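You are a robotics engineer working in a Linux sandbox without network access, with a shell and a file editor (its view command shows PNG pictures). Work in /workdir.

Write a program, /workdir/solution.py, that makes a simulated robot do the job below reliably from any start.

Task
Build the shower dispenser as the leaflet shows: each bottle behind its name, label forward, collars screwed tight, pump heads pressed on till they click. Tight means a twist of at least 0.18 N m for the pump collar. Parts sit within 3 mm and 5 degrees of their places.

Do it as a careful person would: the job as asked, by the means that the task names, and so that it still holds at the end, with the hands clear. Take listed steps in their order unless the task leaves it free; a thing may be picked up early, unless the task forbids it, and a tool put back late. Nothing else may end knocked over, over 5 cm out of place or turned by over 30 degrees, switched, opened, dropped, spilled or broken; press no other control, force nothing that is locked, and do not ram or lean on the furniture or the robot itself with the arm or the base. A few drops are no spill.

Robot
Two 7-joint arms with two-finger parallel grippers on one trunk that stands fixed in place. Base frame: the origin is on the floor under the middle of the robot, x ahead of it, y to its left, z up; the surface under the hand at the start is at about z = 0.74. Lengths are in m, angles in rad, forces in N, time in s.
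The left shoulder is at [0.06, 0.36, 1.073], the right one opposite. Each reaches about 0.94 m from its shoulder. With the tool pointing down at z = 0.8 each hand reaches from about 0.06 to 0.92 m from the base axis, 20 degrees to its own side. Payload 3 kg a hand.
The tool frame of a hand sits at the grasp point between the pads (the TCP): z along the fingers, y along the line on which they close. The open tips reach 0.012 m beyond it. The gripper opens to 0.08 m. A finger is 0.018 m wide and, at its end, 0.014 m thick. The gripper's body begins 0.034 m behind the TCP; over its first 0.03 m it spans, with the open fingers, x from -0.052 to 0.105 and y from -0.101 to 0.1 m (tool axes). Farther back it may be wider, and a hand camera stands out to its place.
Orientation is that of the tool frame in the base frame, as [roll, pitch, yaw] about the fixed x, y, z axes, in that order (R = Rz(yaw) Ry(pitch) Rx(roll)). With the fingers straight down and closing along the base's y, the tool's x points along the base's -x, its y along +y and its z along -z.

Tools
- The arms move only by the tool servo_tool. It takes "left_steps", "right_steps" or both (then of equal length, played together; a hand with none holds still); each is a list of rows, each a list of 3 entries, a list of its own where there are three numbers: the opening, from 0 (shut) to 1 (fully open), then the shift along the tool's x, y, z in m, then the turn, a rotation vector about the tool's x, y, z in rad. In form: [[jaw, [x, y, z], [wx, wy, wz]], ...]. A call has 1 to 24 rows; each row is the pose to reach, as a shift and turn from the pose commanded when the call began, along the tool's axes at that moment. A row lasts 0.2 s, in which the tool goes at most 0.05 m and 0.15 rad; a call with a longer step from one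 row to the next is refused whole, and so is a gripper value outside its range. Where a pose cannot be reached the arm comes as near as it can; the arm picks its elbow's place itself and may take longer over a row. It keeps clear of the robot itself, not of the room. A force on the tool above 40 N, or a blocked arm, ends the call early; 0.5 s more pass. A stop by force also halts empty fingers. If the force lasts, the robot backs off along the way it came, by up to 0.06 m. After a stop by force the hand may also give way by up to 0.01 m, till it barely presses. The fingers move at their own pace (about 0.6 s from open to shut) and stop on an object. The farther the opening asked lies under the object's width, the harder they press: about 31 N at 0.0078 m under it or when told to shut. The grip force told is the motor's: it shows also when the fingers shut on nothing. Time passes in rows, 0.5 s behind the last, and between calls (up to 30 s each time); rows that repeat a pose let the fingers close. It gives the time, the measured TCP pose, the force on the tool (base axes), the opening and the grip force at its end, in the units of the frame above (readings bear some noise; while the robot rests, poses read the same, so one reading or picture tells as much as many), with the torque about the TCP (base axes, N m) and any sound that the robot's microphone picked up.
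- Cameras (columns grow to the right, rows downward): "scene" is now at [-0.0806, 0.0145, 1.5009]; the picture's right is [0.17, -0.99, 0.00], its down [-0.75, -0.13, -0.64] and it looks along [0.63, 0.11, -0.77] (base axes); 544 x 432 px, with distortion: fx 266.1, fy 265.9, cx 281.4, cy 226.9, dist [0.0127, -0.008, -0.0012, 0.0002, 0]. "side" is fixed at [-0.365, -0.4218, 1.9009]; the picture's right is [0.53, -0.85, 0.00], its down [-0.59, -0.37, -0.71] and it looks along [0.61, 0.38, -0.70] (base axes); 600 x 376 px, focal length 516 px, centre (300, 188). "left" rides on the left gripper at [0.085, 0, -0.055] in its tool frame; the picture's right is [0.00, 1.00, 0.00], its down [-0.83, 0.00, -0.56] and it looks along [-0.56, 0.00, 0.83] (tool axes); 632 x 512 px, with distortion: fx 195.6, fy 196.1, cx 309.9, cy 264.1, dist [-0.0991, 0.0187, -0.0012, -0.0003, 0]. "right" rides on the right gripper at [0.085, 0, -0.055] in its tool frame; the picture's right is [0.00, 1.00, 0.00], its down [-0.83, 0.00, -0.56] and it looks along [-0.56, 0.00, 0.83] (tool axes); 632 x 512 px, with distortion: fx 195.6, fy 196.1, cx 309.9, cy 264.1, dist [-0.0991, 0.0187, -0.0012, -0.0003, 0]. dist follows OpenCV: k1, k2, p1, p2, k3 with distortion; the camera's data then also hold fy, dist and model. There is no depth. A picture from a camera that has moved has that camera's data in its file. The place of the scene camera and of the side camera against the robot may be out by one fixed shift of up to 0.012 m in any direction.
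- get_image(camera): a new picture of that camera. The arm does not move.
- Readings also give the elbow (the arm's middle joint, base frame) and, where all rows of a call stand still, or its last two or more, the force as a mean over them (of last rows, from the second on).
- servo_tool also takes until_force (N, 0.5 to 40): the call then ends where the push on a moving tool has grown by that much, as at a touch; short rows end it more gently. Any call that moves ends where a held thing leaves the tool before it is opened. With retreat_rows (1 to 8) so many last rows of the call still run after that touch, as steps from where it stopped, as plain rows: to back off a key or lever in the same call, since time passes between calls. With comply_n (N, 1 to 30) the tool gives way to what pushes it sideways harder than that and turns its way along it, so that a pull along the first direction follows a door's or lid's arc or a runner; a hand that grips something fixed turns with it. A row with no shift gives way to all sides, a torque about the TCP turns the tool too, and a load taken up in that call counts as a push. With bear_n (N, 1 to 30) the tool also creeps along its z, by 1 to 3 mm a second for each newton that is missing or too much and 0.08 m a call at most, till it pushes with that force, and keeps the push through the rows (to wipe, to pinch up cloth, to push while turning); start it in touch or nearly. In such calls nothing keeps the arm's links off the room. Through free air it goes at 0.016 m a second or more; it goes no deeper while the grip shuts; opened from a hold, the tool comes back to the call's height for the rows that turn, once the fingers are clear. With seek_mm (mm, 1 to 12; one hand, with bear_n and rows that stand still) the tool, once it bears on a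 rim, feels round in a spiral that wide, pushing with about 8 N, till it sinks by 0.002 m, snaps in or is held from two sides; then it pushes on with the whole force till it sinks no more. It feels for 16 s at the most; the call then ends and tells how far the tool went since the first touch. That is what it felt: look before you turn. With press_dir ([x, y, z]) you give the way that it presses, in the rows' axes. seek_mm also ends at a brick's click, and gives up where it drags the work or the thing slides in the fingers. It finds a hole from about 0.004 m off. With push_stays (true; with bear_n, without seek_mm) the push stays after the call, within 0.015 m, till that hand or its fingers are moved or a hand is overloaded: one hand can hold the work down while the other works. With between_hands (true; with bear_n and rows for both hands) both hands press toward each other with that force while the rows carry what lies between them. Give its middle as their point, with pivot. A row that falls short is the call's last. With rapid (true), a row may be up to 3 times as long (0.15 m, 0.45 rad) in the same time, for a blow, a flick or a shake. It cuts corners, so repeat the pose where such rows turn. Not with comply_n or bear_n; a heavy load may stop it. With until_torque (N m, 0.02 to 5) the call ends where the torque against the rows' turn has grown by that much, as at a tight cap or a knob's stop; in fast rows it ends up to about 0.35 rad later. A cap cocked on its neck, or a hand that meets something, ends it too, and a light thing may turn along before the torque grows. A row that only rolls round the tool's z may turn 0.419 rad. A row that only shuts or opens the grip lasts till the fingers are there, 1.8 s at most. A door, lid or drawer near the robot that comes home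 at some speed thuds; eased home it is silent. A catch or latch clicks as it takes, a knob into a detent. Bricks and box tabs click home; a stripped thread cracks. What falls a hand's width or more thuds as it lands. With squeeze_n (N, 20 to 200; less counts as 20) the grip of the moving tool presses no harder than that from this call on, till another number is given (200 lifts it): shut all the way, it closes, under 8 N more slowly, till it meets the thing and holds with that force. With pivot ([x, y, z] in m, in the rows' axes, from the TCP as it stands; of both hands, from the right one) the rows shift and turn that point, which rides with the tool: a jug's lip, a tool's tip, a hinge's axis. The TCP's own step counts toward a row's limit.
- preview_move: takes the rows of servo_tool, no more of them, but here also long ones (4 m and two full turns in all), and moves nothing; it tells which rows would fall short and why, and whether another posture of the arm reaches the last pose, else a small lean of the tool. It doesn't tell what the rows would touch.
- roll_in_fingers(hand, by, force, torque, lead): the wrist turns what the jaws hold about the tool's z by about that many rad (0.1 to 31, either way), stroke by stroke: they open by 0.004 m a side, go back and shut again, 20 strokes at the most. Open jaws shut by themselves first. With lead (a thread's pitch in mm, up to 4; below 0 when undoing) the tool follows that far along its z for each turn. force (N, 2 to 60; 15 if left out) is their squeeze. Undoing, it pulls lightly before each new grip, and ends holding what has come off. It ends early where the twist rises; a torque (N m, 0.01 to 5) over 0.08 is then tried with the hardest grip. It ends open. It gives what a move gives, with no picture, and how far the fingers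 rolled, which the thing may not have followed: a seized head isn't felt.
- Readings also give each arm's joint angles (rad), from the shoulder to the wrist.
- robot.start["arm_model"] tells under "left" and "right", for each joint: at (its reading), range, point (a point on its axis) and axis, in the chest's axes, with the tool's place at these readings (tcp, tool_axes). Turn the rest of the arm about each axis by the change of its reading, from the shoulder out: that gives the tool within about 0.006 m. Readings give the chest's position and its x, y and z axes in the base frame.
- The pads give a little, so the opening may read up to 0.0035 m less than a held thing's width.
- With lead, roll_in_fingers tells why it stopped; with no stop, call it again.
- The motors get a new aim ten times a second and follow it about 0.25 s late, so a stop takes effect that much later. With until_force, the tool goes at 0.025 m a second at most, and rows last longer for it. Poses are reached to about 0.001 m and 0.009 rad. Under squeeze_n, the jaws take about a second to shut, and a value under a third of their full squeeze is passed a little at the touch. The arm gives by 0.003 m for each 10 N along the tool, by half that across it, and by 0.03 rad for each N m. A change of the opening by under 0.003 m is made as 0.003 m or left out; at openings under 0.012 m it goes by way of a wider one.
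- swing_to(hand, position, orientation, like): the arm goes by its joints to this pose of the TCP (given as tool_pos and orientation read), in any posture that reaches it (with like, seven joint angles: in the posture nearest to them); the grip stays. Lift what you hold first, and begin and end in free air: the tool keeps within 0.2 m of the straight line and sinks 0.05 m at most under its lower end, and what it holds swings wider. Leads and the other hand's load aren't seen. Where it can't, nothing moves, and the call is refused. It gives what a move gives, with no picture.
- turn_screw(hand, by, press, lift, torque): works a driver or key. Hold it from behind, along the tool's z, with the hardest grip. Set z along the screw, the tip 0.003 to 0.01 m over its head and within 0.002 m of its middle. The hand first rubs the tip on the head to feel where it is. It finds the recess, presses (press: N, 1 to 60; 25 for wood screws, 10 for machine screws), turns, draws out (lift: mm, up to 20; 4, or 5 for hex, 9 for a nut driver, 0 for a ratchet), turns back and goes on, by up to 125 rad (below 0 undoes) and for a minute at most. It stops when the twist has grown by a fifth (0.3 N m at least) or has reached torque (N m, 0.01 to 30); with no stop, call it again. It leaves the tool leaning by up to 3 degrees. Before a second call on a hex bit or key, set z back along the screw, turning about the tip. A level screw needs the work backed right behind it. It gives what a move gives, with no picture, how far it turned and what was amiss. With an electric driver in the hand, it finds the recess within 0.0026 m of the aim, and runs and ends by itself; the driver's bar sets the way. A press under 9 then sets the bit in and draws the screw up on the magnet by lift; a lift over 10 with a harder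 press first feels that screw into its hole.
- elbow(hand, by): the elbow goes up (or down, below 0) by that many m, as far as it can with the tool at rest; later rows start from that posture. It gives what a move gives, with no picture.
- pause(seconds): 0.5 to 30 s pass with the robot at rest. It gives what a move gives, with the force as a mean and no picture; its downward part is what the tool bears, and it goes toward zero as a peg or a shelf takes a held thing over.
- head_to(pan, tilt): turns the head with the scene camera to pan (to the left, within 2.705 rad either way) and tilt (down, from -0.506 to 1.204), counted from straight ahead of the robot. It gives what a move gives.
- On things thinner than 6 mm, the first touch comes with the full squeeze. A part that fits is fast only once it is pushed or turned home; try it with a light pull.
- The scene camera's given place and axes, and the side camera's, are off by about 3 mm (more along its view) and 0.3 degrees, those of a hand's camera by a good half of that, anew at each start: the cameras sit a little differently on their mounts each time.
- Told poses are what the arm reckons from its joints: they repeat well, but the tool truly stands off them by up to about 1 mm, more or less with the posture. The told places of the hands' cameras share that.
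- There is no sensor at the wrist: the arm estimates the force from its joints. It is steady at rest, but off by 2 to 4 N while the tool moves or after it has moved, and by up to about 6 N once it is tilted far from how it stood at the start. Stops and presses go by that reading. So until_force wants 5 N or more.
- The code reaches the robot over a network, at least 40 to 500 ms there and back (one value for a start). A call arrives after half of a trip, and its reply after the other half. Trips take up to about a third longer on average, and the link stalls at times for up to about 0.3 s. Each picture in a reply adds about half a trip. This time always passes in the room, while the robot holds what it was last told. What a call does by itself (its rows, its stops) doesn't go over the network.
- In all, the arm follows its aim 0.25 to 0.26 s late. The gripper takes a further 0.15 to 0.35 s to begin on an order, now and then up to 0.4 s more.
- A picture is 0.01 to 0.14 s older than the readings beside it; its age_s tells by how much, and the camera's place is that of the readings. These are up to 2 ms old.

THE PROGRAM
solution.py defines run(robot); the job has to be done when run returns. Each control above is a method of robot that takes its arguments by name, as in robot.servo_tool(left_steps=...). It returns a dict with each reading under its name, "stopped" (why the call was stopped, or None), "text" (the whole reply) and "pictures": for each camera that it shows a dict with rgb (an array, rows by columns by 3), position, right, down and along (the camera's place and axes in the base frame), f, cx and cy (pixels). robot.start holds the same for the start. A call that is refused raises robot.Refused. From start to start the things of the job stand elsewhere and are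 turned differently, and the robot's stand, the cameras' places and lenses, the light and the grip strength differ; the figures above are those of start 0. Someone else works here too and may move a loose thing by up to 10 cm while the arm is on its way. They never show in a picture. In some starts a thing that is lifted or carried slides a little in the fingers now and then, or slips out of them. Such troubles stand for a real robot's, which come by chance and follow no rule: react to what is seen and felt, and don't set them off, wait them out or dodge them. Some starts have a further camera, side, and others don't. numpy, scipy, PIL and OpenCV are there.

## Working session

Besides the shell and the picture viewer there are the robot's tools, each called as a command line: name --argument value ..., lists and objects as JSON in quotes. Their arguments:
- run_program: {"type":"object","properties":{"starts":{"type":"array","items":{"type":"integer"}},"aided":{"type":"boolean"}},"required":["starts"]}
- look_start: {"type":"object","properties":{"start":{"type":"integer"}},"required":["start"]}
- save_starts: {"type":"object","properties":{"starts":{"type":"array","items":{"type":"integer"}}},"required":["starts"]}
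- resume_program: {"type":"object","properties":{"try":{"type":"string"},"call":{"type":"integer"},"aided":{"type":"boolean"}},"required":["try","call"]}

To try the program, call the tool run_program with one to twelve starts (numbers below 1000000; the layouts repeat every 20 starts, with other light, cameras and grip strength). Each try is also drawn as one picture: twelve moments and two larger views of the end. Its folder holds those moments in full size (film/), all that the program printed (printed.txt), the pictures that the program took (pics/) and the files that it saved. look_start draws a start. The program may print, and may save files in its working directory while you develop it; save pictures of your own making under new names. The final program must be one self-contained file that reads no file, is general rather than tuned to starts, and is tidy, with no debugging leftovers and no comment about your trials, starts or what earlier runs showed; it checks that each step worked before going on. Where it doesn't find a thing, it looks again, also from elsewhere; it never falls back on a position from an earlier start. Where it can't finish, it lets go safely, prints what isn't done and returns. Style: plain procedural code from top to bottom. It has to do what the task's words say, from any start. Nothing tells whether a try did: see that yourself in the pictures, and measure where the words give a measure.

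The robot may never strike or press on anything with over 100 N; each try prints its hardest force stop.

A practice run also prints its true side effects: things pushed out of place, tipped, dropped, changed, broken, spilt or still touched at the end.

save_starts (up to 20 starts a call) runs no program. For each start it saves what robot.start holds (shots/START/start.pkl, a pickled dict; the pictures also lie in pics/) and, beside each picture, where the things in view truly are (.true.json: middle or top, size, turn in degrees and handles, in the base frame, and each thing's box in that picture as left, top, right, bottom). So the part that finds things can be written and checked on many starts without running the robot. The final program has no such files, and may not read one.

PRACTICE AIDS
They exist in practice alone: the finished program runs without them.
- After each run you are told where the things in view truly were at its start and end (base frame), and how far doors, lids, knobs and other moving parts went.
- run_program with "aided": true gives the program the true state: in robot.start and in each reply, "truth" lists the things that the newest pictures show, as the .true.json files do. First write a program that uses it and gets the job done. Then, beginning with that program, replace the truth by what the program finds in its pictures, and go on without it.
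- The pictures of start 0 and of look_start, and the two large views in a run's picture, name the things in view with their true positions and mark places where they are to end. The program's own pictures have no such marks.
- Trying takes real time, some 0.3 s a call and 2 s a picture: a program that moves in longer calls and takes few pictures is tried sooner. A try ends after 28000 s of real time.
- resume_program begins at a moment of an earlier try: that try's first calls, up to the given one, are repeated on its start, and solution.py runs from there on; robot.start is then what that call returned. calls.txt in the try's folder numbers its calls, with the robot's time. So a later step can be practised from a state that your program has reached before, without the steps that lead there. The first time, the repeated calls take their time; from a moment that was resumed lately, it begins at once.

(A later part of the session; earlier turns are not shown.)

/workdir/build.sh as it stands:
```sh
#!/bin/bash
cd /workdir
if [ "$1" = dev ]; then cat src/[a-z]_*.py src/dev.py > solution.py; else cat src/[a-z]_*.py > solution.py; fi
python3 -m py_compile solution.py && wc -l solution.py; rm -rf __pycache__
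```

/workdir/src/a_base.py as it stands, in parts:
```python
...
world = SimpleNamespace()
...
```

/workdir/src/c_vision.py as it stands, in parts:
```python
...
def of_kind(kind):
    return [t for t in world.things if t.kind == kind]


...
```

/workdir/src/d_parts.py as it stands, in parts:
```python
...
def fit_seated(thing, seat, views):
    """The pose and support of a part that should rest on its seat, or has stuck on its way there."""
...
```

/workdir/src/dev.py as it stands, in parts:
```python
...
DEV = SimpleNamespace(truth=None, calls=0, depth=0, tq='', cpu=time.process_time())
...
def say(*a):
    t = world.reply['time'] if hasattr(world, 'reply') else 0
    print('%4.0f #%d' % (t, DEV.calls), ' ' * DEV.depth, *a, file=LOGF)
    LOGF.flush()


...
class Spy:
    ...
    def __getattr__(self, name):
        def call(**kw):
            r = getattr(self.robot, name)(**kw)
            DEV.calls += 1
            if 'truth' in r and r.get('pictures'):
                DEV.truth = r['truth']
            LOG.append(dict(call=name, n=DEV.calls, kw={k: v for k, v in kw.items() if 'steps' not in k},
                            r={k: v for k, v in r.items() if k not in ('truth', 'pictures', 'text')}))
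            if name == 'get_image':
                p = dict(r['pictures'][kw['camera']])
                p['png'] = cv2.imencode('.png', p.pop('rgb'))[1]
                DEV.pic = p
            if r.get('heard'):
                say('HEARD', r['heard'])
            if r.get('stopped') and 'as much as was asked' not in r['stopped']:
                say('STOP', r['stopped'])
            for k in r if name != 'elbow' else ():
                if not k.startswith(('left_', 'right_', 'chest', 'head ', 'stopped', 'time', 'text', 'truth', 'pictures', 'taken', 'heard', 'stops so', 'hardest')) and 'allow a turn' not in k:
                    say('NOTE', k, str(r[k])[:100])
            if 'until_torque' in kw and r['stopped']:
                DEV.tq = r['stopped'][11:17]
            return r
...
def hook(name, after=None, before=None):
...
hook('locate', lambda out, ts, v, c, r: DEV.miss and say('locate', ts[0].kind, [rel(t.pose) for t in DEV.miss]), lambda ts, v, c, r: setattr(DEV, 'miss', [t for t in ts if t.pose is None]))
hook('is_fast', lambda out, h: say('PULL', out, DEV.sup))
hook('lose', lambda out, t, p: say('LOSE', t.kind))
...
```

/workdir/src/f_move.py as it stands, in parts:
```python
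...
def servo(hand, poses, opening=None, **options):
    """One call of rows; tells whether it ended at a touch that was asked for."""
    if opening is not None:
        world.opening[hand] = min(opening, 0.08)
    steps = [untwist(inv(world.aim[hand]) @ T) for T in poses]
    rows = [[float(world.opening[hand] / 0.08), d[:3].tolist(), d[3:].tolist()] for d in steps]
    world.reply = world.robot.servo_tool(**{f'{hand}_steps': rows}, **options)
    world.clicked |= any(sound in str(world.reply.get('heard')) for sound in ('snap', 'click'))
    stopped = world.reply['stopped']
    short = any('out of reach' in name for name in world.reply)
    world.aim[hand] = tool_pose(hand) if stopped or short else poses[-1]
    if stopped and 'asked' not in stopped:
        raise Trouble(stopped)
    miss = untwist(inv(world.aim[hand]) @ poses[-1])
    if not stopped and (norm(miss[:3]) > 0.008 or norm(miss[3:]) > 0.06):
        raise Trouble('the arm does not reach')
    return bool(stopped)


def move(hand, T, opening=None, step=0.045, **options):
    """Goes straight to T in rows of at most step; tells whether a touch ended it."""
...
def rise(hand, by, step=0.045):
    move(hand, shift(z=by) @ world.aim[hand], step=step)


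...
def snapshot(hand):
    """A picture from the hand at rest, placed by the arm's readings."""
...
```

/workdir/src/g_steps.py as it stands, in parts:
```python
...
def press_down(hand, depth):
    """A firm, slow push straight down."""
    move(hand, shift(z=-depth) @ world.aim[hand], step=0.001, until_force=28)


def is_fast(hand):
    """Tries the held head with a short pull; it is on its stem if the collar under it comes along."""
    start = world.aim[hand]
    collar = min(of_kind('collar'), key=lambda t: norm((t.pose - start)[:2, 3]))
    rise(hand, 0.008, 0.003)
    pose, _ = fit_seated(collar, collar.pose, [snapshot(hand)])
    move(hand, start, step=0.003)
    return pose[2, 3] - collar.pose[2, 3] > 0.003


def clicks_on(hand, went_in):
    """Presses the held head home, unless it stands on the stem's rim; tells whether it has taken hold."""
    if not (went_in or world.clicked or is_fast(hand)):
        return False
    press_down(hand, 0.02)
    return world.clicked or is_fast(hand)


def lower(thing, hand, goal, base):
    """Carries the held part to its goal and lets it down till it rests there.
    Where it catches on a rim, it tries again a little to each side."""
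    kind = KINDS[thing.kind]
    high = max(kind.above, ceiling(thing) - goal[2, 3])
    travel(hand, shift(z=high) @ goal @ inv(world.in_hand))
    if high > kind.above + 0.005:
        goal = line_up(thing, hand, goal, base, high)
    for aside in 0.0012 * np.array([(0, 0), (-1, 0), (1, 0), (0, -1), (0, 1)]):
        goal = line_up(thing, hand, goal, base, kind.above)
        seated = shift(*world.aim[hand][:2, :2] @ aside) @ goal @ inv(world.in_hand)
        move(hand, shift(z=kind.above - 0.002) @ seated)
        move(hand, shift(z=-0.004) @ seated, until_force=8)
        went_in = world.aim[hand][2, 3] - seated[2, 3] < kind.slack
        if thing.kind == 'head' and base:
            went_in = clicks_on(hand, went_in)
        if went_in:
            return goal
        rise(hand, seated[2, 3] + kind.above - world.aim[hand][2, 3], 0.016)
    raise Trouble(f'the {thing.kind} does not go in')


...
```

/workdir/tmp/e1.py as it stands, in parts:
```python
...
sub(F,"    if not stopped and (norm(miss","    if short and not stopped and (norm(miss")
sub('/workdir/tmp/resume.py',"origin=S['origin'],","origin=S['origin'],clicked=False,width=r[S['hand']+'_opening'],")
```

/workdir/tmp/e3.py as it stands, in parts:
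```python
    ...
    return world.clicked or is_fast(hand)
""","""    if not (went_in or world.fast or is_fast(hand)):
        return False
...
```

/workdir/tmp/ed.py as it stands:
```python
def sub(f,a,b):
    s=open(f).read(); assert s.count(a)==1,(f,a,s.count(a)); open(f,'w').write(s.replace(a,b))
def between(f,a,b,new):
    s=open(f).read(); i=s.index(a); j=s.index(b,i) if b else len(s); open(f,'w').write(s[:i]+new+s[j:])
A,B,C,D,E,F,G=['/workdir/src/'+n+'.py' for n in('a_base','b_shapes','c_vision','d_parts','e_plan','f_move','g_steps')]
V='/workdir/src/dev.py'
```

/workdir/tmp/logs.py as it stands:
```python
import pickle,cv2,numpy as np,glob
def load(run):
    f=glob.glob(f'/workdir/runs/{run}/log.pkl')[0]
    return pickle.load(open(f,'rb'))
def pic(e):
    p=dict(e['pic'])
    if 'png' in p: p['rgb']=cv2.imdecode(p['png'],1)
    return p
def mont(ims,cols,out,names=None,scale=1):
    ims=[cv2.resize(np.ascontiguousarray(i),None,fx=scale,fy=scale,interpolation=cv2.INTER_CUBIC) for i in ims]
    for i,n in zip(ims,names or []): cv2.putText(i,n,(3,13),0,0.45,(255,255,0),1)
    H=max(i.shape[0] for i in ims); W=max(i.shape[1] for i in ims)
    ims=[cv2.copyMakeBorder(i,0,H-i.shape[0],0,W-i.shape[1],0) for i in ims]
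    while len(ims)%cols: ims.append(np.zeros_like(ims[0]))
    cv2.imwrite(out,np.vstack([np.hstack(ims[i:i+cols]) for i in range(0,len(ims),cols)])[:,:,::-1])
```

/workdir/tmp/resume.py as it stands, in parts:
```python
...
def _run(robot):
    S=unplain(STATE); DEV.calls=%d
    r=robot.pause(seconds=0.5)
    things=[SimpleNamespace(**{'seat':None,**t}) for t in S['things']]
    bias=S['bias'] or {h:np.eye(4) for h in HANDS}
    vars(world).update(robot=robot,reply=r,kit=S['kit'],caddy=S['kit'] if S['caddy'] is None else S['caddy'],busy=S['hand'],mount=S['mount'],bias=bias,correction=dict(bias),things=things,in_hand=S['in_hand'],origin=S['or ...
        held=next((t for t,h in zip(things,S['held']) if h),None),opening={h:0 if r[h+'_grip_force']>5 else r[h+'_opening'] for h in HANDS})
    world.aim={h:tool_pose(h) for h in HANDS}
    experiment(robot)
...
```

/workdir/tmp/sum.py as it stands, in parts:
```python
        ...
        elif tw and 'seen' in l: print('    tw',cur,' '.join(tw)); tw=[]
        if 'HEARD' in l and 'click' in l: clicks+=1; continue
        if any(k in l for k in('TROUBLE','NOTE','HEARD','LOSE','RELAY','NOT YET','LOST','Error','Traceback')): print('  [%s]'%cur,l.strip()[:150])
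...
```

```bash
cd /workdir/tmp && cat > e4.py <<'E'
from ed import *
for f in (F,G,'/workdir/tmp/resume.py'):
    s=open(f).read().replace('world.clicked','world.fast').replace('clicked=False','fast=False'); open(f,'w').write(s)
between(G,"def is_fast(hand):","def lower(thing",'''def is_fast(hand):
    """Whether the held head is on its stem: it has clicked, or the collar under it follows a short pull."""
    if not world.fast:
        start = world.aim[hand]
        collar = min(of_kind('collar'), key=lambda t: norm((t.pose - start)[:2, 3]))
        rise(hand, 0.008, 0.003)
        pose, _ = fit_seated(collar, collar.pose, [snapshot(hand)])
        world.fast = pose[2, 3] - collar.pose[2, 3] > 0.003
        move(hand, start, step=0.003)
    return world.fast


def clicks_on(hand, went_in):
    """Presses the held head home, unless it stands on the stem's rim; tells whether it has taken hold."""
    if not (went_in or is_fast(hand)):
        return False
    press_down(hand, 0.02)
    return is_fast(hand)


''')
sub(V,"hook('is_fast', lambda out, h: say('PULL', out, DEV.sup))","hook('is_fast', lambda out, h: DEV.was or say('NOTE PULL', out, DEV.sup), lambda h: setattr(DEV, 'was', world.fast))")
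sub('/workdir/tmp/sum.py',"'click' in l","'snap' in l")
sub(V,"p['png'] = cv2.imencode('.png', p.pop('rgb'))[1]","p['png'] = cv2.imencode('.webp', p.pop('rgb'), [cv2.IMWRITE_WEBP_QUALITY, 101])[1] if False else cv2.imencode('.png', p.pop('rgb'), [cv2.IMWRITE_PNG_COMPRESSION, 3])[1]")
E
python3 e4.py && cd .. && ./build.sh dev
```

```text
1711 solution.py
```

run_program --starts '[95,96,97,98,99,101,103,105,107,110]' --aided true

```text
start 95: the program ran to its end; ended at 835 s after 547 calls; force stops 0; side effects: none; picture: runs/027_start95/film.png
truly, at the start (base frame, m): locking bar middle [0.52, 0.05, 0.764], turned -90.0 degrees; square shampoo bottle middle [0.62, 0.3, 0.81], turned -90.0 degrees; dispenser pump middle [0.72, -0.13, 0.808], turned -90.0 degrees; square conditioner bottle middle [0.72, 0.23, 0.81], turned -90.0 degrees; dispenser pump middle [0.72, -0.19, 0.808], turned -90.0 degrees; square shower gel bottle middle [0.72, 0.34, 0.81], turned -90.0 degrees; dispenser pump middle [0.72, -0.25, 0.808], turned -90.0 degrees; pump collar middle [0.643, -0.13, 0.759], turned 5.0 degrees; pump head middle [0.536, -0.125, 0.761], turned -90.0 degrees; pump collar middle [0.63, -0.191, 0.759], turned -90.0 degrees; pump head middle [0.536, -0.191, 0.761], turned -90.0 degrees; pump collar middle [0.63, -0.257, 0.759], turned -90.0 degrees; pump head middle [0.536, -0.257, 0.761], turned -90.0 degrees; letter flap of flat 8 middle [0.492, -0.546, 1.04], turned to -0.0 degrees (shut 0.0, open 80.0); letter box door of flat 8 middle [0.492, -0.546, 1.007], turned to 0.0 degrees (shut 0.0, open 88.0); letter box door of flat 6 middle [0.492, -0.546, 1.132], turned to 0.0 degrees (shut 0.0, open 88.0)
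truly, at the end (base frame, m): locking bar middle [0.661, 0.05, 0.858], turned -90.0 degrees; square shampoo bottle middle [0.661, 0.119, 0.817], turned -90.0 degrees; dispenser pump middle [0.661, -0.018, 0.851], turned -103.0 degrees; square conditioner bottle middle [0.661, 0.05, 0.817], turned -90.0 degrees; dispenser pump middle [0.661, 0.119, 0.851], turned -90.0 degrees; square shower gel bottle middle [0.661, -0.017, 0.817], turned -90.0 degrees; dispenser pump middle [0.66, 0.051, 0.851], turned -97.0 degrees; pump collar middle [0.661, -0.017, 0.873], turned 21.0 degrees; pump head middle [0.652, -0.018, 0.904], turned -90.0 degrees; pump collar middle [0.661, 0.05, 0.873], turned -102.0 degrees; pump head middle [0.652, 0.051, 0.904], turned -90.0 degrees; pump collar middle [0.661, 0.119, 0.873], turned -96.0 degrees; pump head middle [0.652, 0.119, 0.904], turned -90.0 degrees; letter flap of flat 8 middle [0.492, -0.546, 1.04], turned to -0.0 degrees (shut 0.0, open 80.0); letter box door of flat 8 middle [0.492, -0.546, 1.007], turned to 0.0 degrees (shut 0.0, open 88.0); letter box door of flat 6 middle [0.492, -0.546, 1.132], turned to 0.0 degrees (shut 0.0, open 88.0)
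truly, parts that move: letter flap of flat 8 turns from 0 (shut) to 80 (open) degrees: -0 at the start, -0 to -0 on the way, -0 at the end; letter box door of flat 8 turns from 0 (shut) to 88 (open) degrees: 0 at the start, 0 to 0 on the way, 0 at the end; letter box door of flat 6 turns from 0 (shut) to 88 (open) degrees: 0 at the start, 0 to 0 on the way, 0 at the end; letter box lock of flat 7 turns from 0 (shut) to 90 (open) degrees: 0 at the start, 0 to 0 on the way, 0 at the end; letter flap of flat 7 turns from 0 (shut) to 80 (open) degrees: -0 at the start, -0 to -0 on the way, -0 at the end; letter box door of flat 7 turns from 0 (shut) to 88 (open) degrees: 0 at the start, 0 to 0 on the way, 0 at the end
The dispenser is built.

start 96: the program ran to its end; ended at 868 s after 509 calls; force stops 0; side effects: none; picture: runs/027_start96/film.png
truly, at the start (base frame, m): locking bar middle [0.57, 0.1, 0.764], turned -90.0 degrees; square shampoo bottle middle [0.67, 0.35, 0.81], turned -90.0 degrees; dispenser pump middle [0.77, -0.08, 0.808], turned -90.0 degrees; square conditioner bottle middle [0.77, 0.28, 0.81], turned -90.0 degrees; dispenser pump middle [0.77, -0.14, 0.808], turned -90.0 degrees; square shower gel bottle middle [0.771, 0.375, 0.81], turned -144.0 degrees; dispenser pump middle [0.77, -0.2, 0.808], turned -90.0 degrees; pump collar middle [0.688, -0.057, 0.759], turned 66.0 degrees; pump head middle [0.592, -0.066, 0.761], turned 2.0 degrees; pump collar middle [0.68, -0.141, 0.759], turned -90.0 degrees; pump head middle [0.586, -0.141, 0.761], turned -90.0 degrees; pump collar middle [0.68, -0.207, 0.759], turned -90.0 degrees; pump head middle [0.586, -0.207, 0.761], turned -90.0 degrees; letter flap of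 flat 8 middle [0.542, -0.496, 1.04], turned to -0.0 degrees (shut 0.0, open 80.0); letter box door of flat 8 middle [0.542, -0.496, 1.007], turned to 0.0 degrees (shut 0.0, open 88.0); letter box door of flat 6 middle [0.542, -0.496, 1.132], turned to 0.0 degrees (shut 0.0, open 88.0)
truly, at the end (base frame, m): locking bar middle [0.71, 0.1, 0.858], turned -90.0 degrees; square shampoo bottle middle [0.711, 0.169, 0.817], turned -90.0 degrees; dispenser pump middle [0.71, 0.101, 0.851], turned -91.0 degrees; square conditioner bottle middle [0.71, 0.1, 0.817], turned -90.0 degrees; dispenser pump middle [0.711, 0.168, 0.851], turned -58.0 degrees; square shower gel bottle middle [0.71, 0.033, 0.817], turned -90.0 degrees; dispenser pump middle [0.71, 0.032, 0.851], turned -42.0 degrees; pump collar middle [0.71, 0.033, 0.873], turned 67.0 degrees; pump head middle [0.703, 0.168, 0.904], turned -90.0 degrees; pump collar middle [0.711, 0.169, 0.873], turned -38.0 degrees; pump head middle [0.702, 0.101, 0.904], turned -91.0 degrees; pump collar middle [0.71, 0.1, 0.873], turned -56.0 degrees; pump head middle [0.702, 0.032, 0.904], turned -90.0 degrees; letter box door of flat 8 middle [0.542, -0.496, 1.007], turned to 0.0 degrees (shut 0.0, open 88.0); letter box door of flat 6 middle [0.542, -0.496, 1.132], turned to 0.0 degrees (shut 0.0, open 88.0); letter box lock of flat 7 middle [0.712, -0.51, 0.99], turned to 0.0 degrees (shut 0.0, open 90.0)
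truly, parts that move: letter flap of flat 8 turns from 0 (shut) to 80 (open) degrees: -0 at the start, -0 to -0 on the way, -0 at the end; letter box door of flat 8 turns from 0 (shut) to 88 (open) degrees: 0 at the start, 0 to 0 on the way, 0 at the end; letter box door of flat 6 turns from 0 (shut) to 88 (open) degrees: 0 at the start, 0 to 0 on the way, 0 at the end; letter box lock of flat 7 turns from 0 (shut) to 90 (open) degrees: 0 at the start, 0 to 0 on the way, 0 at the end
The dispenser is built.

start 97: the program ran to its end; ended at 831 s after 497 calls; force stops 0; side effects: none; picture: runs/027_start97/film.png
truly, at the start (base frame, m): locking bar middle [0.47, 0.0, 0.764], turned -90.0 degrees; square shampoo bottle middle [0.57, 0.25, 0.81], turned -90.0 degrees; dispenser pump middle [0.67, -0.18, 0.808], turned -90.0 degrees; square conditioner bottle middle [0.67, 0.18, 0.81], turned -90.0 degrees; dispenser pump middle [0.67, -0.24, 0.808], turned -90.0 degrees; square shower gel bottle middle [0.67, 0.29, 0.81], turned -90.0 degrees; dispenser pump middle [0.67, -0.3, 0.808], turned -90.0 degrees; pump collar middle [0.562, -0.191, 0.759], turned -87.0 degrees; pump head middle [0.486, -0.175, 0.761], turned -90.0 degrees; pump collar middle [0.58, -0.241, 0.759], turned -90.0 degrees; pump head middle [0.485, -0.243, 0.761], turned 19.0 degrees; pump collar middle [0.58, -0.307, 0.759], turned -90.0 degrees; pump head middle [0.486, -0.307, 0.761], turned -90.0 degrees; letter box lock of flat 7 middle [0.612, -0.61, 0.99], turned to 0.0 degrees (shut 0.0, open 90.0); letter box lock of flat 5 middle [0.612, -0.61, 1.115], turned to 0.0 degrees (shut 0.0, open 90.0); letter flap of flat 8 middle [0.442, -0.596, 1.04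], turned to -0.0 degrees (shut 0.0, open 80.0)
truly, at the end (base frame, m): locking bar middle [0.61, 0.0, 0.858], turned -90.0 degrees; square shampoo bottle middle [0.611, 0.069, 0.817], turned -90.0 degrees; dispenser pump middle [0.61, -0.068, 0.851], turned -89.0 degrees; square conditioner bottle middle [0.61, 0.001, 0.817], turned -90.0 degrees; dispenser pump middle [0.61, 0.069, 0.851], turned -88.0 degrees; square shower gel bottle middle [0.61, -0.067, 0.817], turned -91.0 degrees; dispenser pump middle [0.611, 0.001, 0.851], turned -89.0 degrees; pump collar middle [0.61, -0.067, 0.873], turned -88.0 degrees; pump head middle [0.602, 0.069, 0.904], turned -90.0 degrees; pump collar middle [0.61, 0.001, 0.873], turned -108.0 degrees; pump head middle [0.602, 0.001, 0.904], turned -90.0 degrees; pump collar middle [0.611, 0.069, 0.873], turned -96.0 degrees; pump head middle [0.601, -0.068, 0.904], turned -91.0 degrees; letter flap of flat 8 middle [0.442, -0.596, 1.04], turned to -0.0 degrees (shut 0.0, open 80.0); letter box door of flat 8 middle [0.442, -0.596, 1.007], turned to 0.0 degrees (shut 0.0, open 88.0); letter box door of flat 6 middle [0.442, -0.596, 1.132], turned to 0.0 degrees (shut 0.0, open 88.0)
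truly, parts that move: letter box lock of flat 7 turns from 0 (shut) to 90 (open) degrees: 0 at the start, 0 to 0 on the way, 0 at the end; letter box lock of flat 5 turns from 0 (shut) to 90 (open) degrees: 0 at the start, 0 to 0 on the way, 0 at the end; letter flap of flat 8 turns from 0 (shut) to 80 (open) degrees: -0 at the start, -0 to -0 on the way, -0 at the end; letter flap of flat 7 turns from 0 (shut) to 80 (open) degrees: -0 at the start, -0 to -0 on the way, -0 at the end; letter box door of flat 8 turns from 0 (shut) to 88 (open) degrees: 0 at the start, 0 to 0 on the way, 0 at the end; letter box door of flat 6 turns from 0 (shut) to 88 (open) degrees: 0 at the start, 0 to 0 on the way, 0 at the end; letter box door of flat 7 turns from 0 (shut) to 88 (open) degrees: 0 at the start, 0 to 0 on the way, 0 at the end
The dispenser is built.

start 98: the program ran to its end; ended at 894 s after 528 calls; force stops 0; side effects: none; picture: runs/027_start98/film.png
truly, at the start (base frame, m): locking bar middle [0.47, -0.05, 0.764], turned -90.0 degrees; square shampoo bottle middle [0.57, 0.2, 0.81], turned -90.0 degrees; dispenser pump middle [0.67, -0.23, 0.808], turned -90.0 degrees; square conditioner bottle middle [0.67, 0.13, 0.81], turned -90.0 degrees; dispenser pump middle [0.67, -0.29, 0.808], turned -90.0 degrees; square shower gel bottle middle [0.686, 0.236, 0.81], turned -179.0 degrees; dispenser pump middle [0.67, -0.35, 0.808], turned -90.0 degrees; pump collar middle [0.58, -0.225, 0.759], turned -90.0 degrees; pump head middle [0.486, -0.225, 0.761], turned -90.0 degrees; pump collar middle [0.58, -0.291, 0.759], turned -90.0 degrees; pump head middle [0.486, -0.291, 0.761], turned -90.0 degrees; pump collar middle [0.576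, -0.376, 0.759], turned 164.0 degrees; pump head middle [0.506, -0.362, 0.761], turned 164.0 degrees; letter box door of flat 6 middle [0.442, -0.646, 1.132], turned to 0.0 degrees (shut 0.0, open 88.0); letter flap of flat 8 middle [0.442, -0.646, 1.04], turned to -0.0 degrees (shut 0.0, open 80.0); letter flap of flat 6 middle [0.442, -0.646, 1.165], turned to -0.0 degrees (shut 0.0, open 80.0)
truly, at the end (base frame, m): locking bar middle [0.61, -0.05, 0.858], turned -90.0 degrees; square shampoo bottle middle [0.611, 0.019, 0.817], turned -90.0 degrees; dispenser pump middle [0.611, -0.118, 0.851], turned -92.0 degrees; square conditioner bottle middle [0.611, -0.049, 0.817], turned -91.0 degrees; dispenser pump middle [0.611, 0.019, 0.851], turned -90.0 degrees; square shower gel bottle middle [0.611, -0.118, 0.817], turned -91.0 degrees; dispenser pump middle [0.611, -0.049, 0.851], turned -90.0 degrees; pump collar middle [0.611, -0.118, 0.873], turned -86.0 degrees; pump head middle [0.602, -0.049, 0.904], turned -90.0 degrees; pump collar middle [0.611, -0.049, 0.873], turned -103.0 degrees; pump head middle [0.602, 0.019, 0.904], turned -90.0 degrees; pump collar middle [0.611, 0.019, 0.873], turned 154.0 degrees; pump head middle [0.602, -0.118, 0.904], turned -92.0 degrees; letter flap of flat 8 middle [0.442, -0.646, 1.04], turned to -0.0 degrees (shut 0.0, open 80.0); letter box door of flat 8 middle [0.442, -0.646, 1.007], turned to 0.0 degrees (shut 0.0, open 88.0); letter box door of flat 6 middle [0.442, -0.646, 1.132], turned to 0.0 degrees (shut 0.0, open 88.0)
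truly, parts that move: letter box door of flat 6 turns from 0 (shut) to 88 (open) degrees: 0 at the start, 0 to 0 on the way, 0 at the end; letter flap of flat 8 turns from 0 (shut) to 80 (open) degrees: -0 at the start, -0 to -0 on the way, -0 at the end; letter flap of flat 6 turns from 0 (shut) to 80 (open) degrees: -0 at the start, -0 to -0 on the way, -0 at the end; letter box lock of flat 7 turns from 0 (shut) to 90 (open) degrees: 0 at the start, 0 to 0 on the way, 0 at the end; letter flap of flat 7 turns from 0 (shut) to 80 (open) degrees: -0 at the start, -0 to -0 on the way, -0 at the end; letter box door of flat 8 turns from 0 (shut) to 88 (open) degrees: 0 at the start, 0 to 0 on the way, 0 at the end; letter box door of flat 7 turns from 0 (shut) to 88 (open) degrees: 0 at the start, 0 to 0 on the way, 0 at the end
The dispenser is built.

start 99: the program ran to its end; ended at 837 s after 501 calls; force stops 0; side effects: none; picture: runs/027_start99/film.png
truly, at the start (base frame, m): locking bar middle [0.47, 0.15, 0.764], turned -90.0 degrees; square shampoo bottle middle [0.57, 0.4, 0.81], turned -90.0 degrees; dispenser pump middle [0.67, -0.03, 0.808], turned -90.0 degrees; square conditioner bottle middle [0.67, 0.33, 0.81], turned -90.0 degrees; dispenser pump middle [0.67, -0.09, 0.808], turned -90.0 degrees; square shower gel bottle middle [0.657, 0.42, 0.81], turned 39.0 degrees; dispenser pump middle [0.67, -0.15, 0.808], turned -90.0 degrees; pump collar middle [0.586, -0.043, 0.759], turned -94.0 degrees; pump head middle [0.486, -0.025, 0.761], turned -90.0 degrees; pump collar middle [0.58, -0.091, 0.759], turned -90.0 degrees; pump head middle [0.486, -0.091, 0.761], turned -90.0 degrees; pump collar middle [0.58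, -0.157, 0.759], turned -90.0 degrees; pump head middle [0.486, -0.157, 0.761], turned -90.0 degrees; letter flap of flat 7 middle [0.712, -0.446, 1.04], turned to -0.0 degrees (shut 0.0, open 80.0); letter box door of flat 7 middle [0.712, -0.446, 1.007], turned to 0.0 degrees (shut 0.0, open 88.0); letter box door of flat 5 middle [0.712, -0.446, 1.132], turned to 0.0 degrees (shut 0.0, open 88.0)
truly, at the end (base frame, m): locking bar middle [0.61, 0.15, 0.858], turned -90.0 degrees; square shampoo bottle middle [0.611, 0.218, 0.817], turned -90.0 degrees; dispenser pump middle [0.611, 0.218, 0.851], turned -46.0 degrees; square conditioner bottle middle [0.611, 0.151, 0.817], turned -90.0 degrees; dispenser pump middle [0.611, 0.151, 0.851], turned -93.0 degrees; square shower gel bottle middle [0.611, 0.083, 0.817], turned -90.0 degrees; dispenser pump middle [0.61, 0.082, 0.851], turned -28.0 degrees; pump collar middle [0.611, 0.083, 0.873], turned -84.0 degrees; pump head middle [0.602, 0.218, 0.904], turned -90.0 degrees; pump collar middle [0.611, 0.151, 0.873], turned -104.0 degrees; pump head middle [0.602, 0.151, 0.904], turned -90.0 degrees; pump collar middle [0.611, 0.218, 0.873], turned -84.0 degrees; pump head middle [0.602, 0.082, 0.904], turned -90.0 degrees; letter flap of flat 8 middle [0.442, -0.446, 1.04], turned to -0.0 degrees (shut 0.0, open 80.0); letter box door of flat 8 middle [0.442, -0.446, 1.007], turned to 0.0 degrees (shut 0.0, open 88.0); letter box door of flat 6 middle [0.442, -0.446, 1.132], turned to 0.0 degrees (shut 0.0, open 88.0)
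truly, parts that move: letter flap of flat 7 turns from 0 (shut) to 80 (open) degrees: -0 at the start, -0 to -0 on the way, -0 at the end; letter box door of flat 7 turns from 0 (shut) to 88 (open) degrees: 0 at the start, 0 to 0 on the way, 0 at the end; letter box door of flat 5 turns from 0 (shut) to 88 (open) degrees: 0 at the start, 0 to 0 on the way, 0 at the end; letter box lock of flat 7 turns from 0 (shut) to 90 (open) degrees: 0 at the start, 0 to 0 on the way, 0 at the end; letter flap of flat 8 turns from 0 (shut) to 80 (open) degrees: -0 at the start, -0 to -0 on the way, -0 at the end; letter box door of flat 8 turns from 0 (shut) to 88 (open) degrees: 0 at the start, 0 to 0 on the way, 0 at the end; letter box door of flat 6 turns from 0 (shut) to 88 (open) degrees: 0 at the start, 0 to 0 on the way, 0 at the end
The dispenser is built.

start 101: the program ran to its end; ended at 882 s after 555 calls; force stops 0; side effects: none; picture: runs/027_start101/film.png
truly, at the start (base frame, m): locking bar middle [0.47, 0.15, 0.764], turned -90.0 degrees; square shampoo bottle middle [0.57, 0.4, 0.81], turned -90.0 degrees; dispenser pump middle [0.67, -0.03, 0.808], turned -90.0 degrees; square conditioner bottle middle [0.67, 0.33, 0.81], turned -90.0 degrees; dispenser pump middle [0.67, -0.09, 0.808], turned -90.0 degrees; square shower gel bottle middle [0.67, 0.44, 0.81], turned -90.0 degrees; dispenser pump middle [0.67, -0.15, 0.808], turned -90.0 degrees; pump collar middle [0.58, -0.025, 0.759], turned -90.0 degrees; pump head middle [0.486, -0.025, 0.761], turned -90.0 degrees; pump collar middle [0.58, -0.091, 0.759], turned -90.0 degrees; pump head middle [0.486, -0.091, 0.761], turned -90.0 degrees; pump collar middle [0.58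, -0.157, 0.759], turned -90.0 degrees; pump head middle [0.48, -0.169, 0.761], turned -95.0 degrees; dispenser caddy middle [0.61, 0.15, 0.817], turned -90.0 degrees; grey work board middle [0.58, 0.15, 0.786], turned -90.0 degrees; letter box lock of flat 7 middle [0.612, -0.46, 0.99], turned to 0.0 degrees (shut 0.0, open 90.0)
truly, at the end (base frame, m): locking bar middle [0.61, 0.15, 0.858], turned -90.0 degrees; square shampoo bottle middle [0.611, 0.218, 0.817], turned -90.0 degrees; dispenser pump middle [0.611, 0.219, 0.851], turned -49.0 degrees; square conditioner bottle middle [0.611, 0.151, 0.817], turned -90.0 degrees; dispenser pump middle [0.611, 0.151, 0.851], turned -94.0 degrees; square shower gel bottle middle [0.61, 0.082, 0.817], turned -92.0 degrees; dispenser pump middle [0.61, 0.081, 0.851], turned -34.0 degrees; pump collar middle [0.611, 0.218, 0.873], turned -82.0 degrees; pump head middle [0.573, -0.037, 0.761], turned -91.0 degrees; pump collar middle [0.611, 0.151, 0.873], turned -94.0 degrees; pump head middle [0.602, 0.219, 0.904], turned -91.0 degrees; pump collar middle [0.61, 0.082, 0.873], turned -50.0 degrees; pump head middle [0.602, 0.151, 0.904], turned -90.0 degrees; letter flap of flat 8 middle [0.442, -0.446, 1.04], turned to -0.0 degrees (shut 0.0, open 80.0); letter box door of flat 8 middle [0.442, -0.446, 1.007], turned to 0.0 degrees (shut 0.0, open 88.0); letter box door of flat 6 middle [0.442, -0.446, 1.132], turned to 0.0 degrees (shut 0.0, open 88.0)
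truly, parts that move: letter box lock of flat 7 turns from 0 (shut) to 90 (open) degrees: 0 at the start, 0 to 0 on the way, 0 at the end; letter box door of flat 8 turns from 0 (shut) to 88 (open) degrees: 0 at the start, 0 to 0 on the way, 0 at the end; letter flap of flat 8 turns from 0 (shut) to 80 (open) degrees: -0 at the start, -0 to -0 on the way, -0 at the end; letter flap of flat 7 turns from 0 (shut) to 80 (open) degrees: -0 at the start, -0 to -0 on the way, -0 at the end; letter box door of flat 6 turns from 0 (shut) to 88 (open) degrees: 0 at the start, 0 to 0 on the way, 0 at the end; letter box door of flat 7 turns from 0 (shut) to 88 (open) degrees: 0 at the start, 0 to 0 on the way, 0 at the end
Stopped: there is no room to take the head. Not done: pump heads.

start 103: the program ran to its end; ended at 1007 s after 507 calls; force stops 0; side effects: none; picture: runs/027_start103/film.png
truly, at the start (base frame, m): locking bar middle [0.57, 0.0, 0.764], turned -90.0 degrees; square shampoo bottle middle [0.665, 0.237, 0.81], turned -69.0 degrees; dispenser pump middle [0.77, -0.18, 0.808], turned -90.0 degrees; square conditioner bottle middle [0.77, 0.18, 0.81], turned -90.0 degrees; dispenser pump middle [0.77, -0.24, 0.808], turned -90.0 degrees; square shower gel bottle middle [0.77, 0.29, 0.81], turned -90.0 degrees; dispenser pump middle [0.77, -0.3, 0.808], turned -90.0 degrees; pump collar middle [0.68, -0.175, 0.759], turned -90.0 degrees; pump head middle [0.586, -0.175, 0.761], turned -90.0 degrees; pump collar middle [0.68, -0.241, 0.759], turned -90.0 degrees; pump head middle [0.586, -0.241, 0.761], turned -90.0 degrees; pump collar middle [0.68, -0.307, 0.759], turned -90.0 degrees; pump head middle [0.586, -0.307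, 0.761], turned -90.0 degrees; letter box door of flat 8 middle [0.542, -0.596, 1.007], turned to 0.0 degrees (shut 0.0, open 88.0); letter flap of flat 8 middle [0.542, -0.596, 1.04], turned to -0.0 degrees (shut 0.0, open 80.0); letter box door of flat 6 middle [0.542, -0.596, 1.132], turned to 0.0 degrees (shut 0.0, open 88.0)
truly, at the end (base frame, m): locking bar middle [0.71, 0.0, 0.858], turned -90.0 degrees; square shampoo bottle middle [0.711, 0.068, 0.817], turned -90.0 degrees; dispenser pump middle [0.711, -0.068, 0.851], turned -92.0 degrees; square conditioner bottle middle [0.711, 0.001, 0.817], turned -90.0 degrees; dispenser pump middle [0.712, 0.068, 0.851], turned -77.0 degrees; square shower gel bottle middle [0.711, -0.067, 0.817], turned -90.0 degrees; dispenser pump middle [0.711, 0.0, 0.851], turned -92.0 degrees; pump collar middle [0.711, -0.067, 0.873], turned -86.0 degrees; pump head middle [0.702, -0.068, 0.904], turned -89.0 degrees; pump collar middle [0.711, 0.001, 0.873], turned -76.0 degrees; pump head middle [0.702, 0.0, 0.904], turned -90.0 degrees; pump collar middle [0.711, 0.068, 0.873], turned -99.0 degrees; pump head middle [0.703, 0.068, 0.904], turned -89.0 degrees; letter flap of flat 8 middle [0.542, -0.596, 1.04], turned to -0.0 degrees (shut 0.0, open 80.0); letter box door of flat 8 middle [0.542, -0.596, 1.007], turned to 0.0 degrees (shut 0.0, open 88.0); letter box door of flat 6 middle [0.542, -0.596, 1.132], turned to 0.0 degrees (shut 0.0, open 88.0)
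truly, parts that move: letter box door of flat 8 turns from 0 (shut) to 88 (open) degrees: 0 at the start, 0 to 0 on the way, 0 at the end; letter flap of flat 8 turns from 0 (shut) to 80 (open) degrees: -0 at the start, -0 to -0 on the way, -0 at the end; letter box door of flat 6 turns from 0 (shut) to 88 (open) degrees: 0 at the start, 0 to 0 on the way, 0 at the end; letter box door of flat 7 turns from 0 (shut) to 88 (open) degrees: 0 at the start, 0 to 0 on the way, 0 at the end; letter flap of flat 7 turns from 0 (shut) to 80 (open) degrees: -0 at the start, -0 to -0 on the way, -0 at the end; letter box door of flat 5 turns from 0 (shut) to 88 (open) degrees: 0 at the start, 0 to 0 on the way, 0 at the end; letter box lock of flat 8 turns from 0 (shut) to 90 (open) degrees: 0 at the start, 0 to 0 on the way, 0 at the end
The dispenser is built.

start 105: the program ran to its end; ended at 854 s after 520 calls; force stops 0; side effects: none; picture: runs/027_start105/film.png
truly, at the start (base frame, m): locking bar middle [0.47, 0.05, 0.764], turned -90.0 degrees; square shampoo bottle middle [0.57, 0.3, 0.81], turned -90.0 degrees; dispenser pump middle [0.67, -0.13, 0.808], turned -90.0 degrees; square conditioner bottle middle [0.658, 0.238, 0.81], turned 87.0 degrees; dispenser pump middle [0.67, -0.19, 0.808], turned -90.0 degrees; square shower gel bottle middle [0.665, 0.316, 0.81], turned 37.0 degrees; dispenser pump middle [0.67, -0.25, 0.808], turned -90.0 degrees; pump collar middle [0.581, -0.107, 0.759], turned -55.0 degrees; pump head middle [0.486, -0.125, 0.761], turned -90.0 degrees; pump collar middle [0.58, -0.191, 0.759], turned -90.0 degrees; pump head middle [0.486, -0.191, 0.761], turned -90.0 degrees; pump collar middle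 [0.595, -0.246, 0.759], turned -169.0 degrees; pump head middle [0.486, -0.257, 0.761], turned -90.0 degrees; dispenser caddy middle [0.61, 0.05, 0.817], turned -90.0 degrees; letter box lock of flat 7 middle [0.612, -0.56, 0.99], turned to 0.0 degrees (shut 0.0, open 90.0); letter box door of flat 8 middle [0.442, -0.546, 1.007], turned to 0.0 degrees (shut 0.0, open 88.0)
truly, at the end (base frame, m): locking bar middle [0.611, 0.05, 0.858], turned -90.0 degrees; square shampoo bottle middle [0.611, 0.119, 0.817], turned -90.0 degrees; dispenser pump middle [0.611, 0.119, 0.851], turned -81.0 degrees; square conditioner bottle middle [0.611, 0.051, 0.817], turned -90.0 degrees; dispenser pump middle [0.611, 0.05, 0.851], turned -90.0 degrees; square shower gel bottle middle [0.611, -0.017, 0.817], turned -90.0 degrees; dispenser pump middle [0.611, -0.017, 0.851], turned -91.0 degrees; pump collar middle [0.611, -0.017, 0.873], turned -51.0 degrees; pump head middle [0.602, -0.017, 0.904], turned -89.0 degrees; pump collar middle [0.611, 0.119, 0.873], turned -50.0 degrees; pump head middle [0.602, 0.05, 0.904], turned -89.0 degrees; pump collar middle [0.611, 0.051, 0.873], turned -149.0 degrees; pump head middle [0.603, 0.119, 0.904], turned -90.0 degrees; letter flap of flat 8 middle [0.442, -0.546, 1.04], turned to -0.0 degrees (shut 0.0, open 80.0); letter box door of flat 8 middle [0.442, -0.546, 1.007], turned to 0.0 degrees (shut 0.0, open 88.0); letter box door of flat 6 middle [0.442, -0.546, 1.132], turned to 0.0 degrees (shut 0.0, open 88.0)
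truly, parts that move: letter box lock of flat 7 turns from 0 (shut) to 90 (open) degrees: 0 at the start, 0 to 0 on the way, 0 at the end; letter box door of flat 8 turns from 0 (shut) to 88 (open) degrees: 0 at the start, 0 to 0 on the way, 0 at the end; letter box door of flat 6 turns from 0 (shut) to 88 (open) degrees: 0 at the start, 0 to 0 on the way, 0 at the end; letter flap of flat 8 turns from 0 (shut) to 80 (open) degrees: -0 at the start, -0 to -0 on the way, -0 at the end
The dispenser is built.

start 107: the program ran to its end; ended at 808 s after 479 calls; force stops 0; side effects: none; picture: runs/027_start107/film.png
truly, at the start (base frame, m): locking bar middle [0.52, 0.0, 0.764], turned -90.0 degrees; square shampoo bottle middle [0.62, 0.25, 0.81], turned -90.0 degrees; dispenser pump middle [0.72, -0.18, 0.808], turned -90.0 degrees; square conditioner bottle middle [0.72, 0.18, 0.81], turned -90.0 degrees; dispenser pump middle [0.72, -0.24, 0.808], turned -90.0 degrees; square shower gel bottle middle [0.709, 0.275, 0.81], turned 42.0 degrees; dispenser pump middle [0.72, -0.3, 0.808], turned -90.0 degrees; pump collar middle [0.63, -0.175, 0.759], turned -90.0 degrees; pump head middle [0.536, -0.175, 0.761], turned -90.0 degrees; pump collar middle [0.63, -0.241, 0.759], turned -90.0 degrees; pump head middle [0.536, -0.241, 0.761], turned -90.0 degrees; pump collar middle [0.63, -0.307, 0.759], turned -90.0 degrees; pump head middle [0.537, -0.319, 0.761], turned 11.0 degrees; letter box door of flat 8 middle [0.492, -0.596, 1.007], turned to 0.0 degrees (shut 0.0, open 88.0); letter flap of flat 8 middle [0.492, -0.596, 1.04], turned to -0.0 degrees (shut 0.0, open 80.0); letter box door of flat 6 middle [0.492, -0.596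, 1.132], turned to 0.0 degrees (shut 0.0, open 88.0)
truly, at the end (base frame, m): locking bar middle [0.66, 0.0, 0.858], turned -90.0 degrees; square shampoo bottle middle [0.661, 0.069, 0.817], turned -90.0 degrees; dispenser pump middle [0.661, -0.067, 0.851], turned -90.0 degrees; square conditioner bottle middle [0.661, 0.0, 0.817], turned -91.0 degrees; dispenser pump middle [0.661, 0.068, 0.851], turned -89.0 degrees; square shower gel bottle middle [0.661, -0.067, 0.817], turned -90.0 degrees; dispenser pump middle [0.661, 0.001, 0.851], turned -94.0 degrees; pump collar middle [0.661, -0.067, 0.873], turned -86.0 degrees; pump head middle [0.652, 0.0, 0.904], turned -90.0 degrees; pump collar middle [0.661, 0.0, 0.873], turned -101.0 degrees; pump head middle [0.653, 0.068, 0.904], turned -89.0 degrees; pump collar middle [0.661, 0.069, 0.873], turned -103.0 degrees; pump head middle [0.652, -0.067, 0.904], turned -90.0 degrees; letter flap of flat 8 middle [0.492, -0.596, 1.04], turned to -0.0 degrees (shut 0.0, open 80.0); letter box door of flat 8 middle [0.492, -0.596, 1.007], turned to 0.0 degrees (shut 0.0, open 88.0); letter box door of flat 6 middle [0.492, -0.596, 1.132], turned to 0.0 degrees (shut 0.0, open 88.0)
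truly, parts that move: letter box door of flat 8 turns from 0 (shut) to 88 (open) degrees: 0 at the start, 0 to 0 on the way, 0 at the end; letter flap of flat 8 turns from 0 (shut) to 80 (open) degrees: -0 at the start, -0 to -0 on the way, -0 at the end; letter box door of flat 6 turns from 0 (shut) to 88 (open) degrees: 0 at the start, 0 to 0 on the way, 0 at the end; letter box door of flat 7 turns from 0 (shut) to 88 (open) degrees: 0 at the start, 0 to 0 on the way, 0 at the end; letter box door of flat 5 turns from 0 (shut) to 88 (open) degrees: 0 at the start, 0 to 0 on the way, 0 at the end; letter flap of flat 5 turns from 0 (shut) to 80 (open) degrees: -0 at the start, -0 to -0 on the way, -0 at the end; letter box lock of flat 8 turns from 0 (shut) to 90 (open) degrees: 0 at the start, 0 to 0 on the way, 0 at the end
The dispenser is built.

start 110: the program ran to its end; ended at 1028 s after 525 calls; force stops 0; side effects: none; picture: runs/027_start110/film.png
truly, at the start (base frame, m): locking bar middle [0.52, 0.15, 0.764], turned -90.0 degrees; square shampoo bottle middle [0.62, 0.4, 0.81], turned -90.0 degrees; dispenser pump middle [0.72, -0.03, 0.808], turned -90.0 degrees; square conditioner bottle middle [0.731, 0.328, 0.81], turned 77.0 degrees; dispenser pump middle [0.72, -0.09, 0.808], turned -90.0 degrees; square shower gel bottle middle [0.72, 0.44, 0.81], turned -90.0 degrees; dispenser pump middle [0.72, -0.15, 0.808], turned -90.0 degrees; pump collar middle [0.63, -0.025, 0.759], turned -90.0 degrees; pump head middle [0.536, -0.025, 0.761], turned -90.0 degrees; pump collar middle [0.63, -0.091, 0.759], turned -90.0 degrees; pump head middle [0.565, -0.108, 0.761], turned 97.0 degrees; pump collar middle [0.641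, -0.172, 0.759], turned -120.0 degrees; pump head middle [0.54, -0.167, 0.761], turned -94.0 degrees; letter box lock of flat 5 middle [0.662, -0.46, 1.115], turned to 0.0 degrees (shut 0.0, open 90.0); letter box door of flat 6 middle [0.492, -0.446, 1.132], turned to 0.0 degrees (shut 0.0, open 88.0); letter flap of flat 8 middle [0.492, -0.446, 1.04], turned to -0.0 degrees (shut 0.0, open 80.0)
truly, at the end (base frame, m): locking bar middle [0.66, 0.15, 0.858], turned -90.0 degrees; square shampoo bottle middle [0.661, 0.219, 0.817], turned -90.0 degrees; dispenser pump middle [0.661, 0.218, 0.851], turned -33.0 degrees; square conditioner bottle middle [0.66, 0.15, 0.817], turned -90.0 degrees; dispenser pump middle [0.661, 0.15, 0.851], turned -8.0 degrees; square shower gel bottle middle [0.661, 0.083, 0.817], turned -90.0 degrees; dispenser pump middle [0.661, 0.083, 0.851], turned -27.0 degrees; pump collar middle [0.661, 0.219, 0.873], turned -82.0 degrees; pump head middle [0.653, 0.15, 0.904], turned -91.0 degrees; pump collar middle [0.66, 0.15, 0.873], turned -41.0 degrees; pump head middle [0.652, 0.218, 0.904], turned -90.0 degrees; pump collar middle [0.661, 0.083, 0.873], turned -94.0 degrees; pump head middle [0.652, 0.083, 0.904], turned -89.0 degrees; letter flap of flat 8 middle [0.492, -0.446, 1.04], turned to -0.0 degrees (shut 0.0, open 80.0); letter box door of flat 8 middle [0.492, -0.446, 1.007], turned to 0.0 degrees (shut 0.0, open 88.0); letter box door of flat 6 middle [0.492, -0.446, 1.132], turned to 0.0 degrees (shut 0.0, open 88.0)
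truly, parts that move: letter box lock of flat 5 turns from 0 (shut) to 90 (open) degrees: 0 at the start, 0 to 0 on the way, 0 at the end; letter box door of flat 6 turns from 0 (shut) to 88 (open) degrees: 0 at the start, 0 to 0 on the way, 0 at the end; letter flap of flat 8 turns from 0 (shut) to 80 (open) degrees: -0 at the start, -0 to -0 on the way, -0 at the end; letter box lock of flat 7 turns from 0 (shut) to 90 (open) degrees: 0 at the start, 0 to 0 on the way, 0 at the end; letter flap of flat 7 turns from 0 (shut) to 80 (open) degrees: -0 at the start, -0 to -0 on the way, -0 at the end; letter box door of flat 8 turns from 0 (shut) to 88 (open) degrees: 0 at the start, 0 to 0 on the way, 0 at the end; letter box door of flat 7 turns from 0 (shut) to 88 (open) degrees: 0 at the start, 0 to 0 on the way, 0 at the end
The dispenser is built.
```

```bash
cd /workdir && python3 tmp/sum.py '027_*' | cut -c1-150 | head -120
```

```text
===== 027_start101 882 #555  END cpu 88
  [bottle 0] 86 #38  held change [0.3 1.1 0.6] [ 0.3 -0.4 -5.4] err [0.6 0.2 0.4] y-1 true tilt 1
  [bottle 2] 144 #83  held change [1.3 0.1 0.1] [ 0.1 -0.7 -4.7] err [ 0.7 -0.1  0.1] y-1 true tilt 0
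    tw collar 2 .01 -.01 .00 .03 -.08 .41* .56*
    tw collar 1 -.01 .02 .05 .40* .55*
    tw collar 0 .00 .02 -.01 .09 .06 .09* .56* .32*
  [head 2] 672 #404  LOSE head
  [head 2] 672 #404  TROUBLE a part has been moved
  [head 2] 683 #412  locate head ['(-28.2 -187.5 0.0 y-1 l0.0)']
  [head 0] 791 #479  TROUBLE there is no room to take the head
  [head 0] 798 #484  TROUBLE there is no room to take the head
  [head 0] 803 #488  TROUBLE there is no room to take the head
  [head 0] 807 #492  TROUBLE there is no room to take the head
  [head 0] 812 #496  TROUBLE there is no room to take the head
  [head 0] 817 #500  TROUBLE there is no room to take the head
  [head 0] 821 #504  TROUBLE there is no room to take the head
  [head 0] 826 #508  TROUBLE there is no room to take the head
  [head 0] 830 #512  TROUBLE there is no room to take the head
  [head 0] 835 #516  TROUBLE there is no room to take the head
  [head 0] 840 #520  TROUBLE there is no room to take the head
  [head 0] 844 #524  TROUBLE there is no room to take the head
  [head 0] 849 #528  TROUBLE there is no room to take the head
  [head 0] 853 #532  TROUBLE there is no room to take the head
  [head 0] 858 #536  TROUBLE there is no room to take the head
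  [head 0] 862 #540  TROUBLE there is no room to take the head
  [head 0] 867 #544  TROUBLE there is no room to take the head
  [head 0] 872 #548  TROUBLE there is no room to take the head
  [head 0] 876 #552  TROUBLE there is no room to take the head
    clicks 2
===== 027_start103 1007 #507  END cpu 65
    tw collar 2 -.02 .03 .02 .03 -.02 -.01 .37* .30*
    tw collar 1 .04 .01 -.01 .46* .21* .39* .33*
    tw collar 0 .02 -.03 .00 .07 .01* -.02 .43* .33*
    clicks 3
===== 027_start105 854 #520  END cpu 77
  [collar 2] 311 #196  held change [ 0.4 -0.2 -1.9] [-0.  -0.1 -0. ] err [-0.5 -0.2  0.5] y10 true tilt 1
    tw collar 2 .06 -.03* -.02 .02* .07 .09 .08 .52* .36*
    tw collar 1 -.09 .02 -.01 .49* .34*
    tw collar 0 .03 .07* .03 .02* -.09 .02 .02 .28* .06* .33* .42*
    clicks 3
===== 027_start107 808 #479  END cpu 64
    tw collar 2 .01 .07 .07 -.04 .00 .43* .38*
    tw collar 1 -.01 .00 .05 .42* .28*
    tw collar 0 -.07 .04 .06 .01 .00 -.07 .44* .33*
    clicks 3
===== 027_start110 1027 #525  END cpu 79
  [bottle 0] 97 #37  held change [0.7 0.4 0.2] [ 0.1 -0.3 -5.2] err [ 1.6 -0.1  0.1] y-0 true tilt 1
    tw collar 2 -.07 .03 -.07 .01* .06 .04* .43* .32*
    tw collar 1 -.03 -.05 .01 .45* .25*
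    tw collar 0 .01 .04 .12 .03* .01 .16 .51* .53*
  [head 1] 881 #447  LOSE head
  [head 1] 881 #447  TROUBLE a part has been moved
  [head 1] 894 #455  locate head ['(-133.6 -250.4 -0.0 y20 l0.1)']
    clicks 3
===== 027_start95 835 #547  END cpu 71
    tw collar 2 .00 .02 -.04 .01* .04* .03 .36* .41*
    tw collar 1 .00 .03* .12 -.03 .15* .46* .29*
    tw collar 0 .05 .05 -.03 .01* .05 .02* .00 .05* .37* .26*
  [head 0] 771 #502  TROUBLE stopped in row 7 (right hand): the held thing left the tool; the commanded pose is now the measured one
  [head 0] 773 #503  LOSE head
  [head 0] 782 #511  locate head ['(-115.3 -174.2 -0.1 y-14 l0.0)']
    clicks 3
===== 027_start96 868 #509  END cpu 84
    tw collar 2 -.12 .09 -.06 -.12 -.03 .13 .46* .42*
    tw collar 1 .02 .16 .00 .42* .29*
    tw collar 0 .04 .01 -.01 .04 -.03* .01* .38* .35*
    clicks 3
===== 027_start97 831 #497  END cpu 71
    tw collar 2 .05 -.15 -.02 -.06 -.01 .47* .37*
    tw collar 1 -.04 -.08 -.04 .51* .51*
    tw collar 0 .05 .01 .02 .08 .07* .01 .53* .49*
  [head 1] 749 #442  NOTE PULL False 0.7315186548973217
  [head 0] 796 #474  held change [ 1.3 -0.  -0.9] [-0.  -0.4 -6.8] err [1.7 0.4 0.3] y0 true tilt 0
    clicks 3
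===== 027_start98 894 #528  END cpu 65
    tw collar 2 .05 .02 -.01 -.02 .00* -.05 .35* -.02* .11* .36* .12* .36* .35*
    tw collar 1 .00 .03 -.01* .02 .43* .35*
    tw collar 0 .03* .02 -.07 -.01 .02 -.14 .42* .40*
    clicks 3
===== 027_start99 837 #501  END cpu 85
    tw collar 2 -.10 .00 .01 .01 -.01 .03* .45* .39*
    tw collar 1 .02 .00 .05 .43* .34*
    tw collar 0 .01 .00 .04 .03 -.02 .31* .39*
  [head 1] 757 #450  NOTE PULL False 0.6527518129777921
    clicks 3
```

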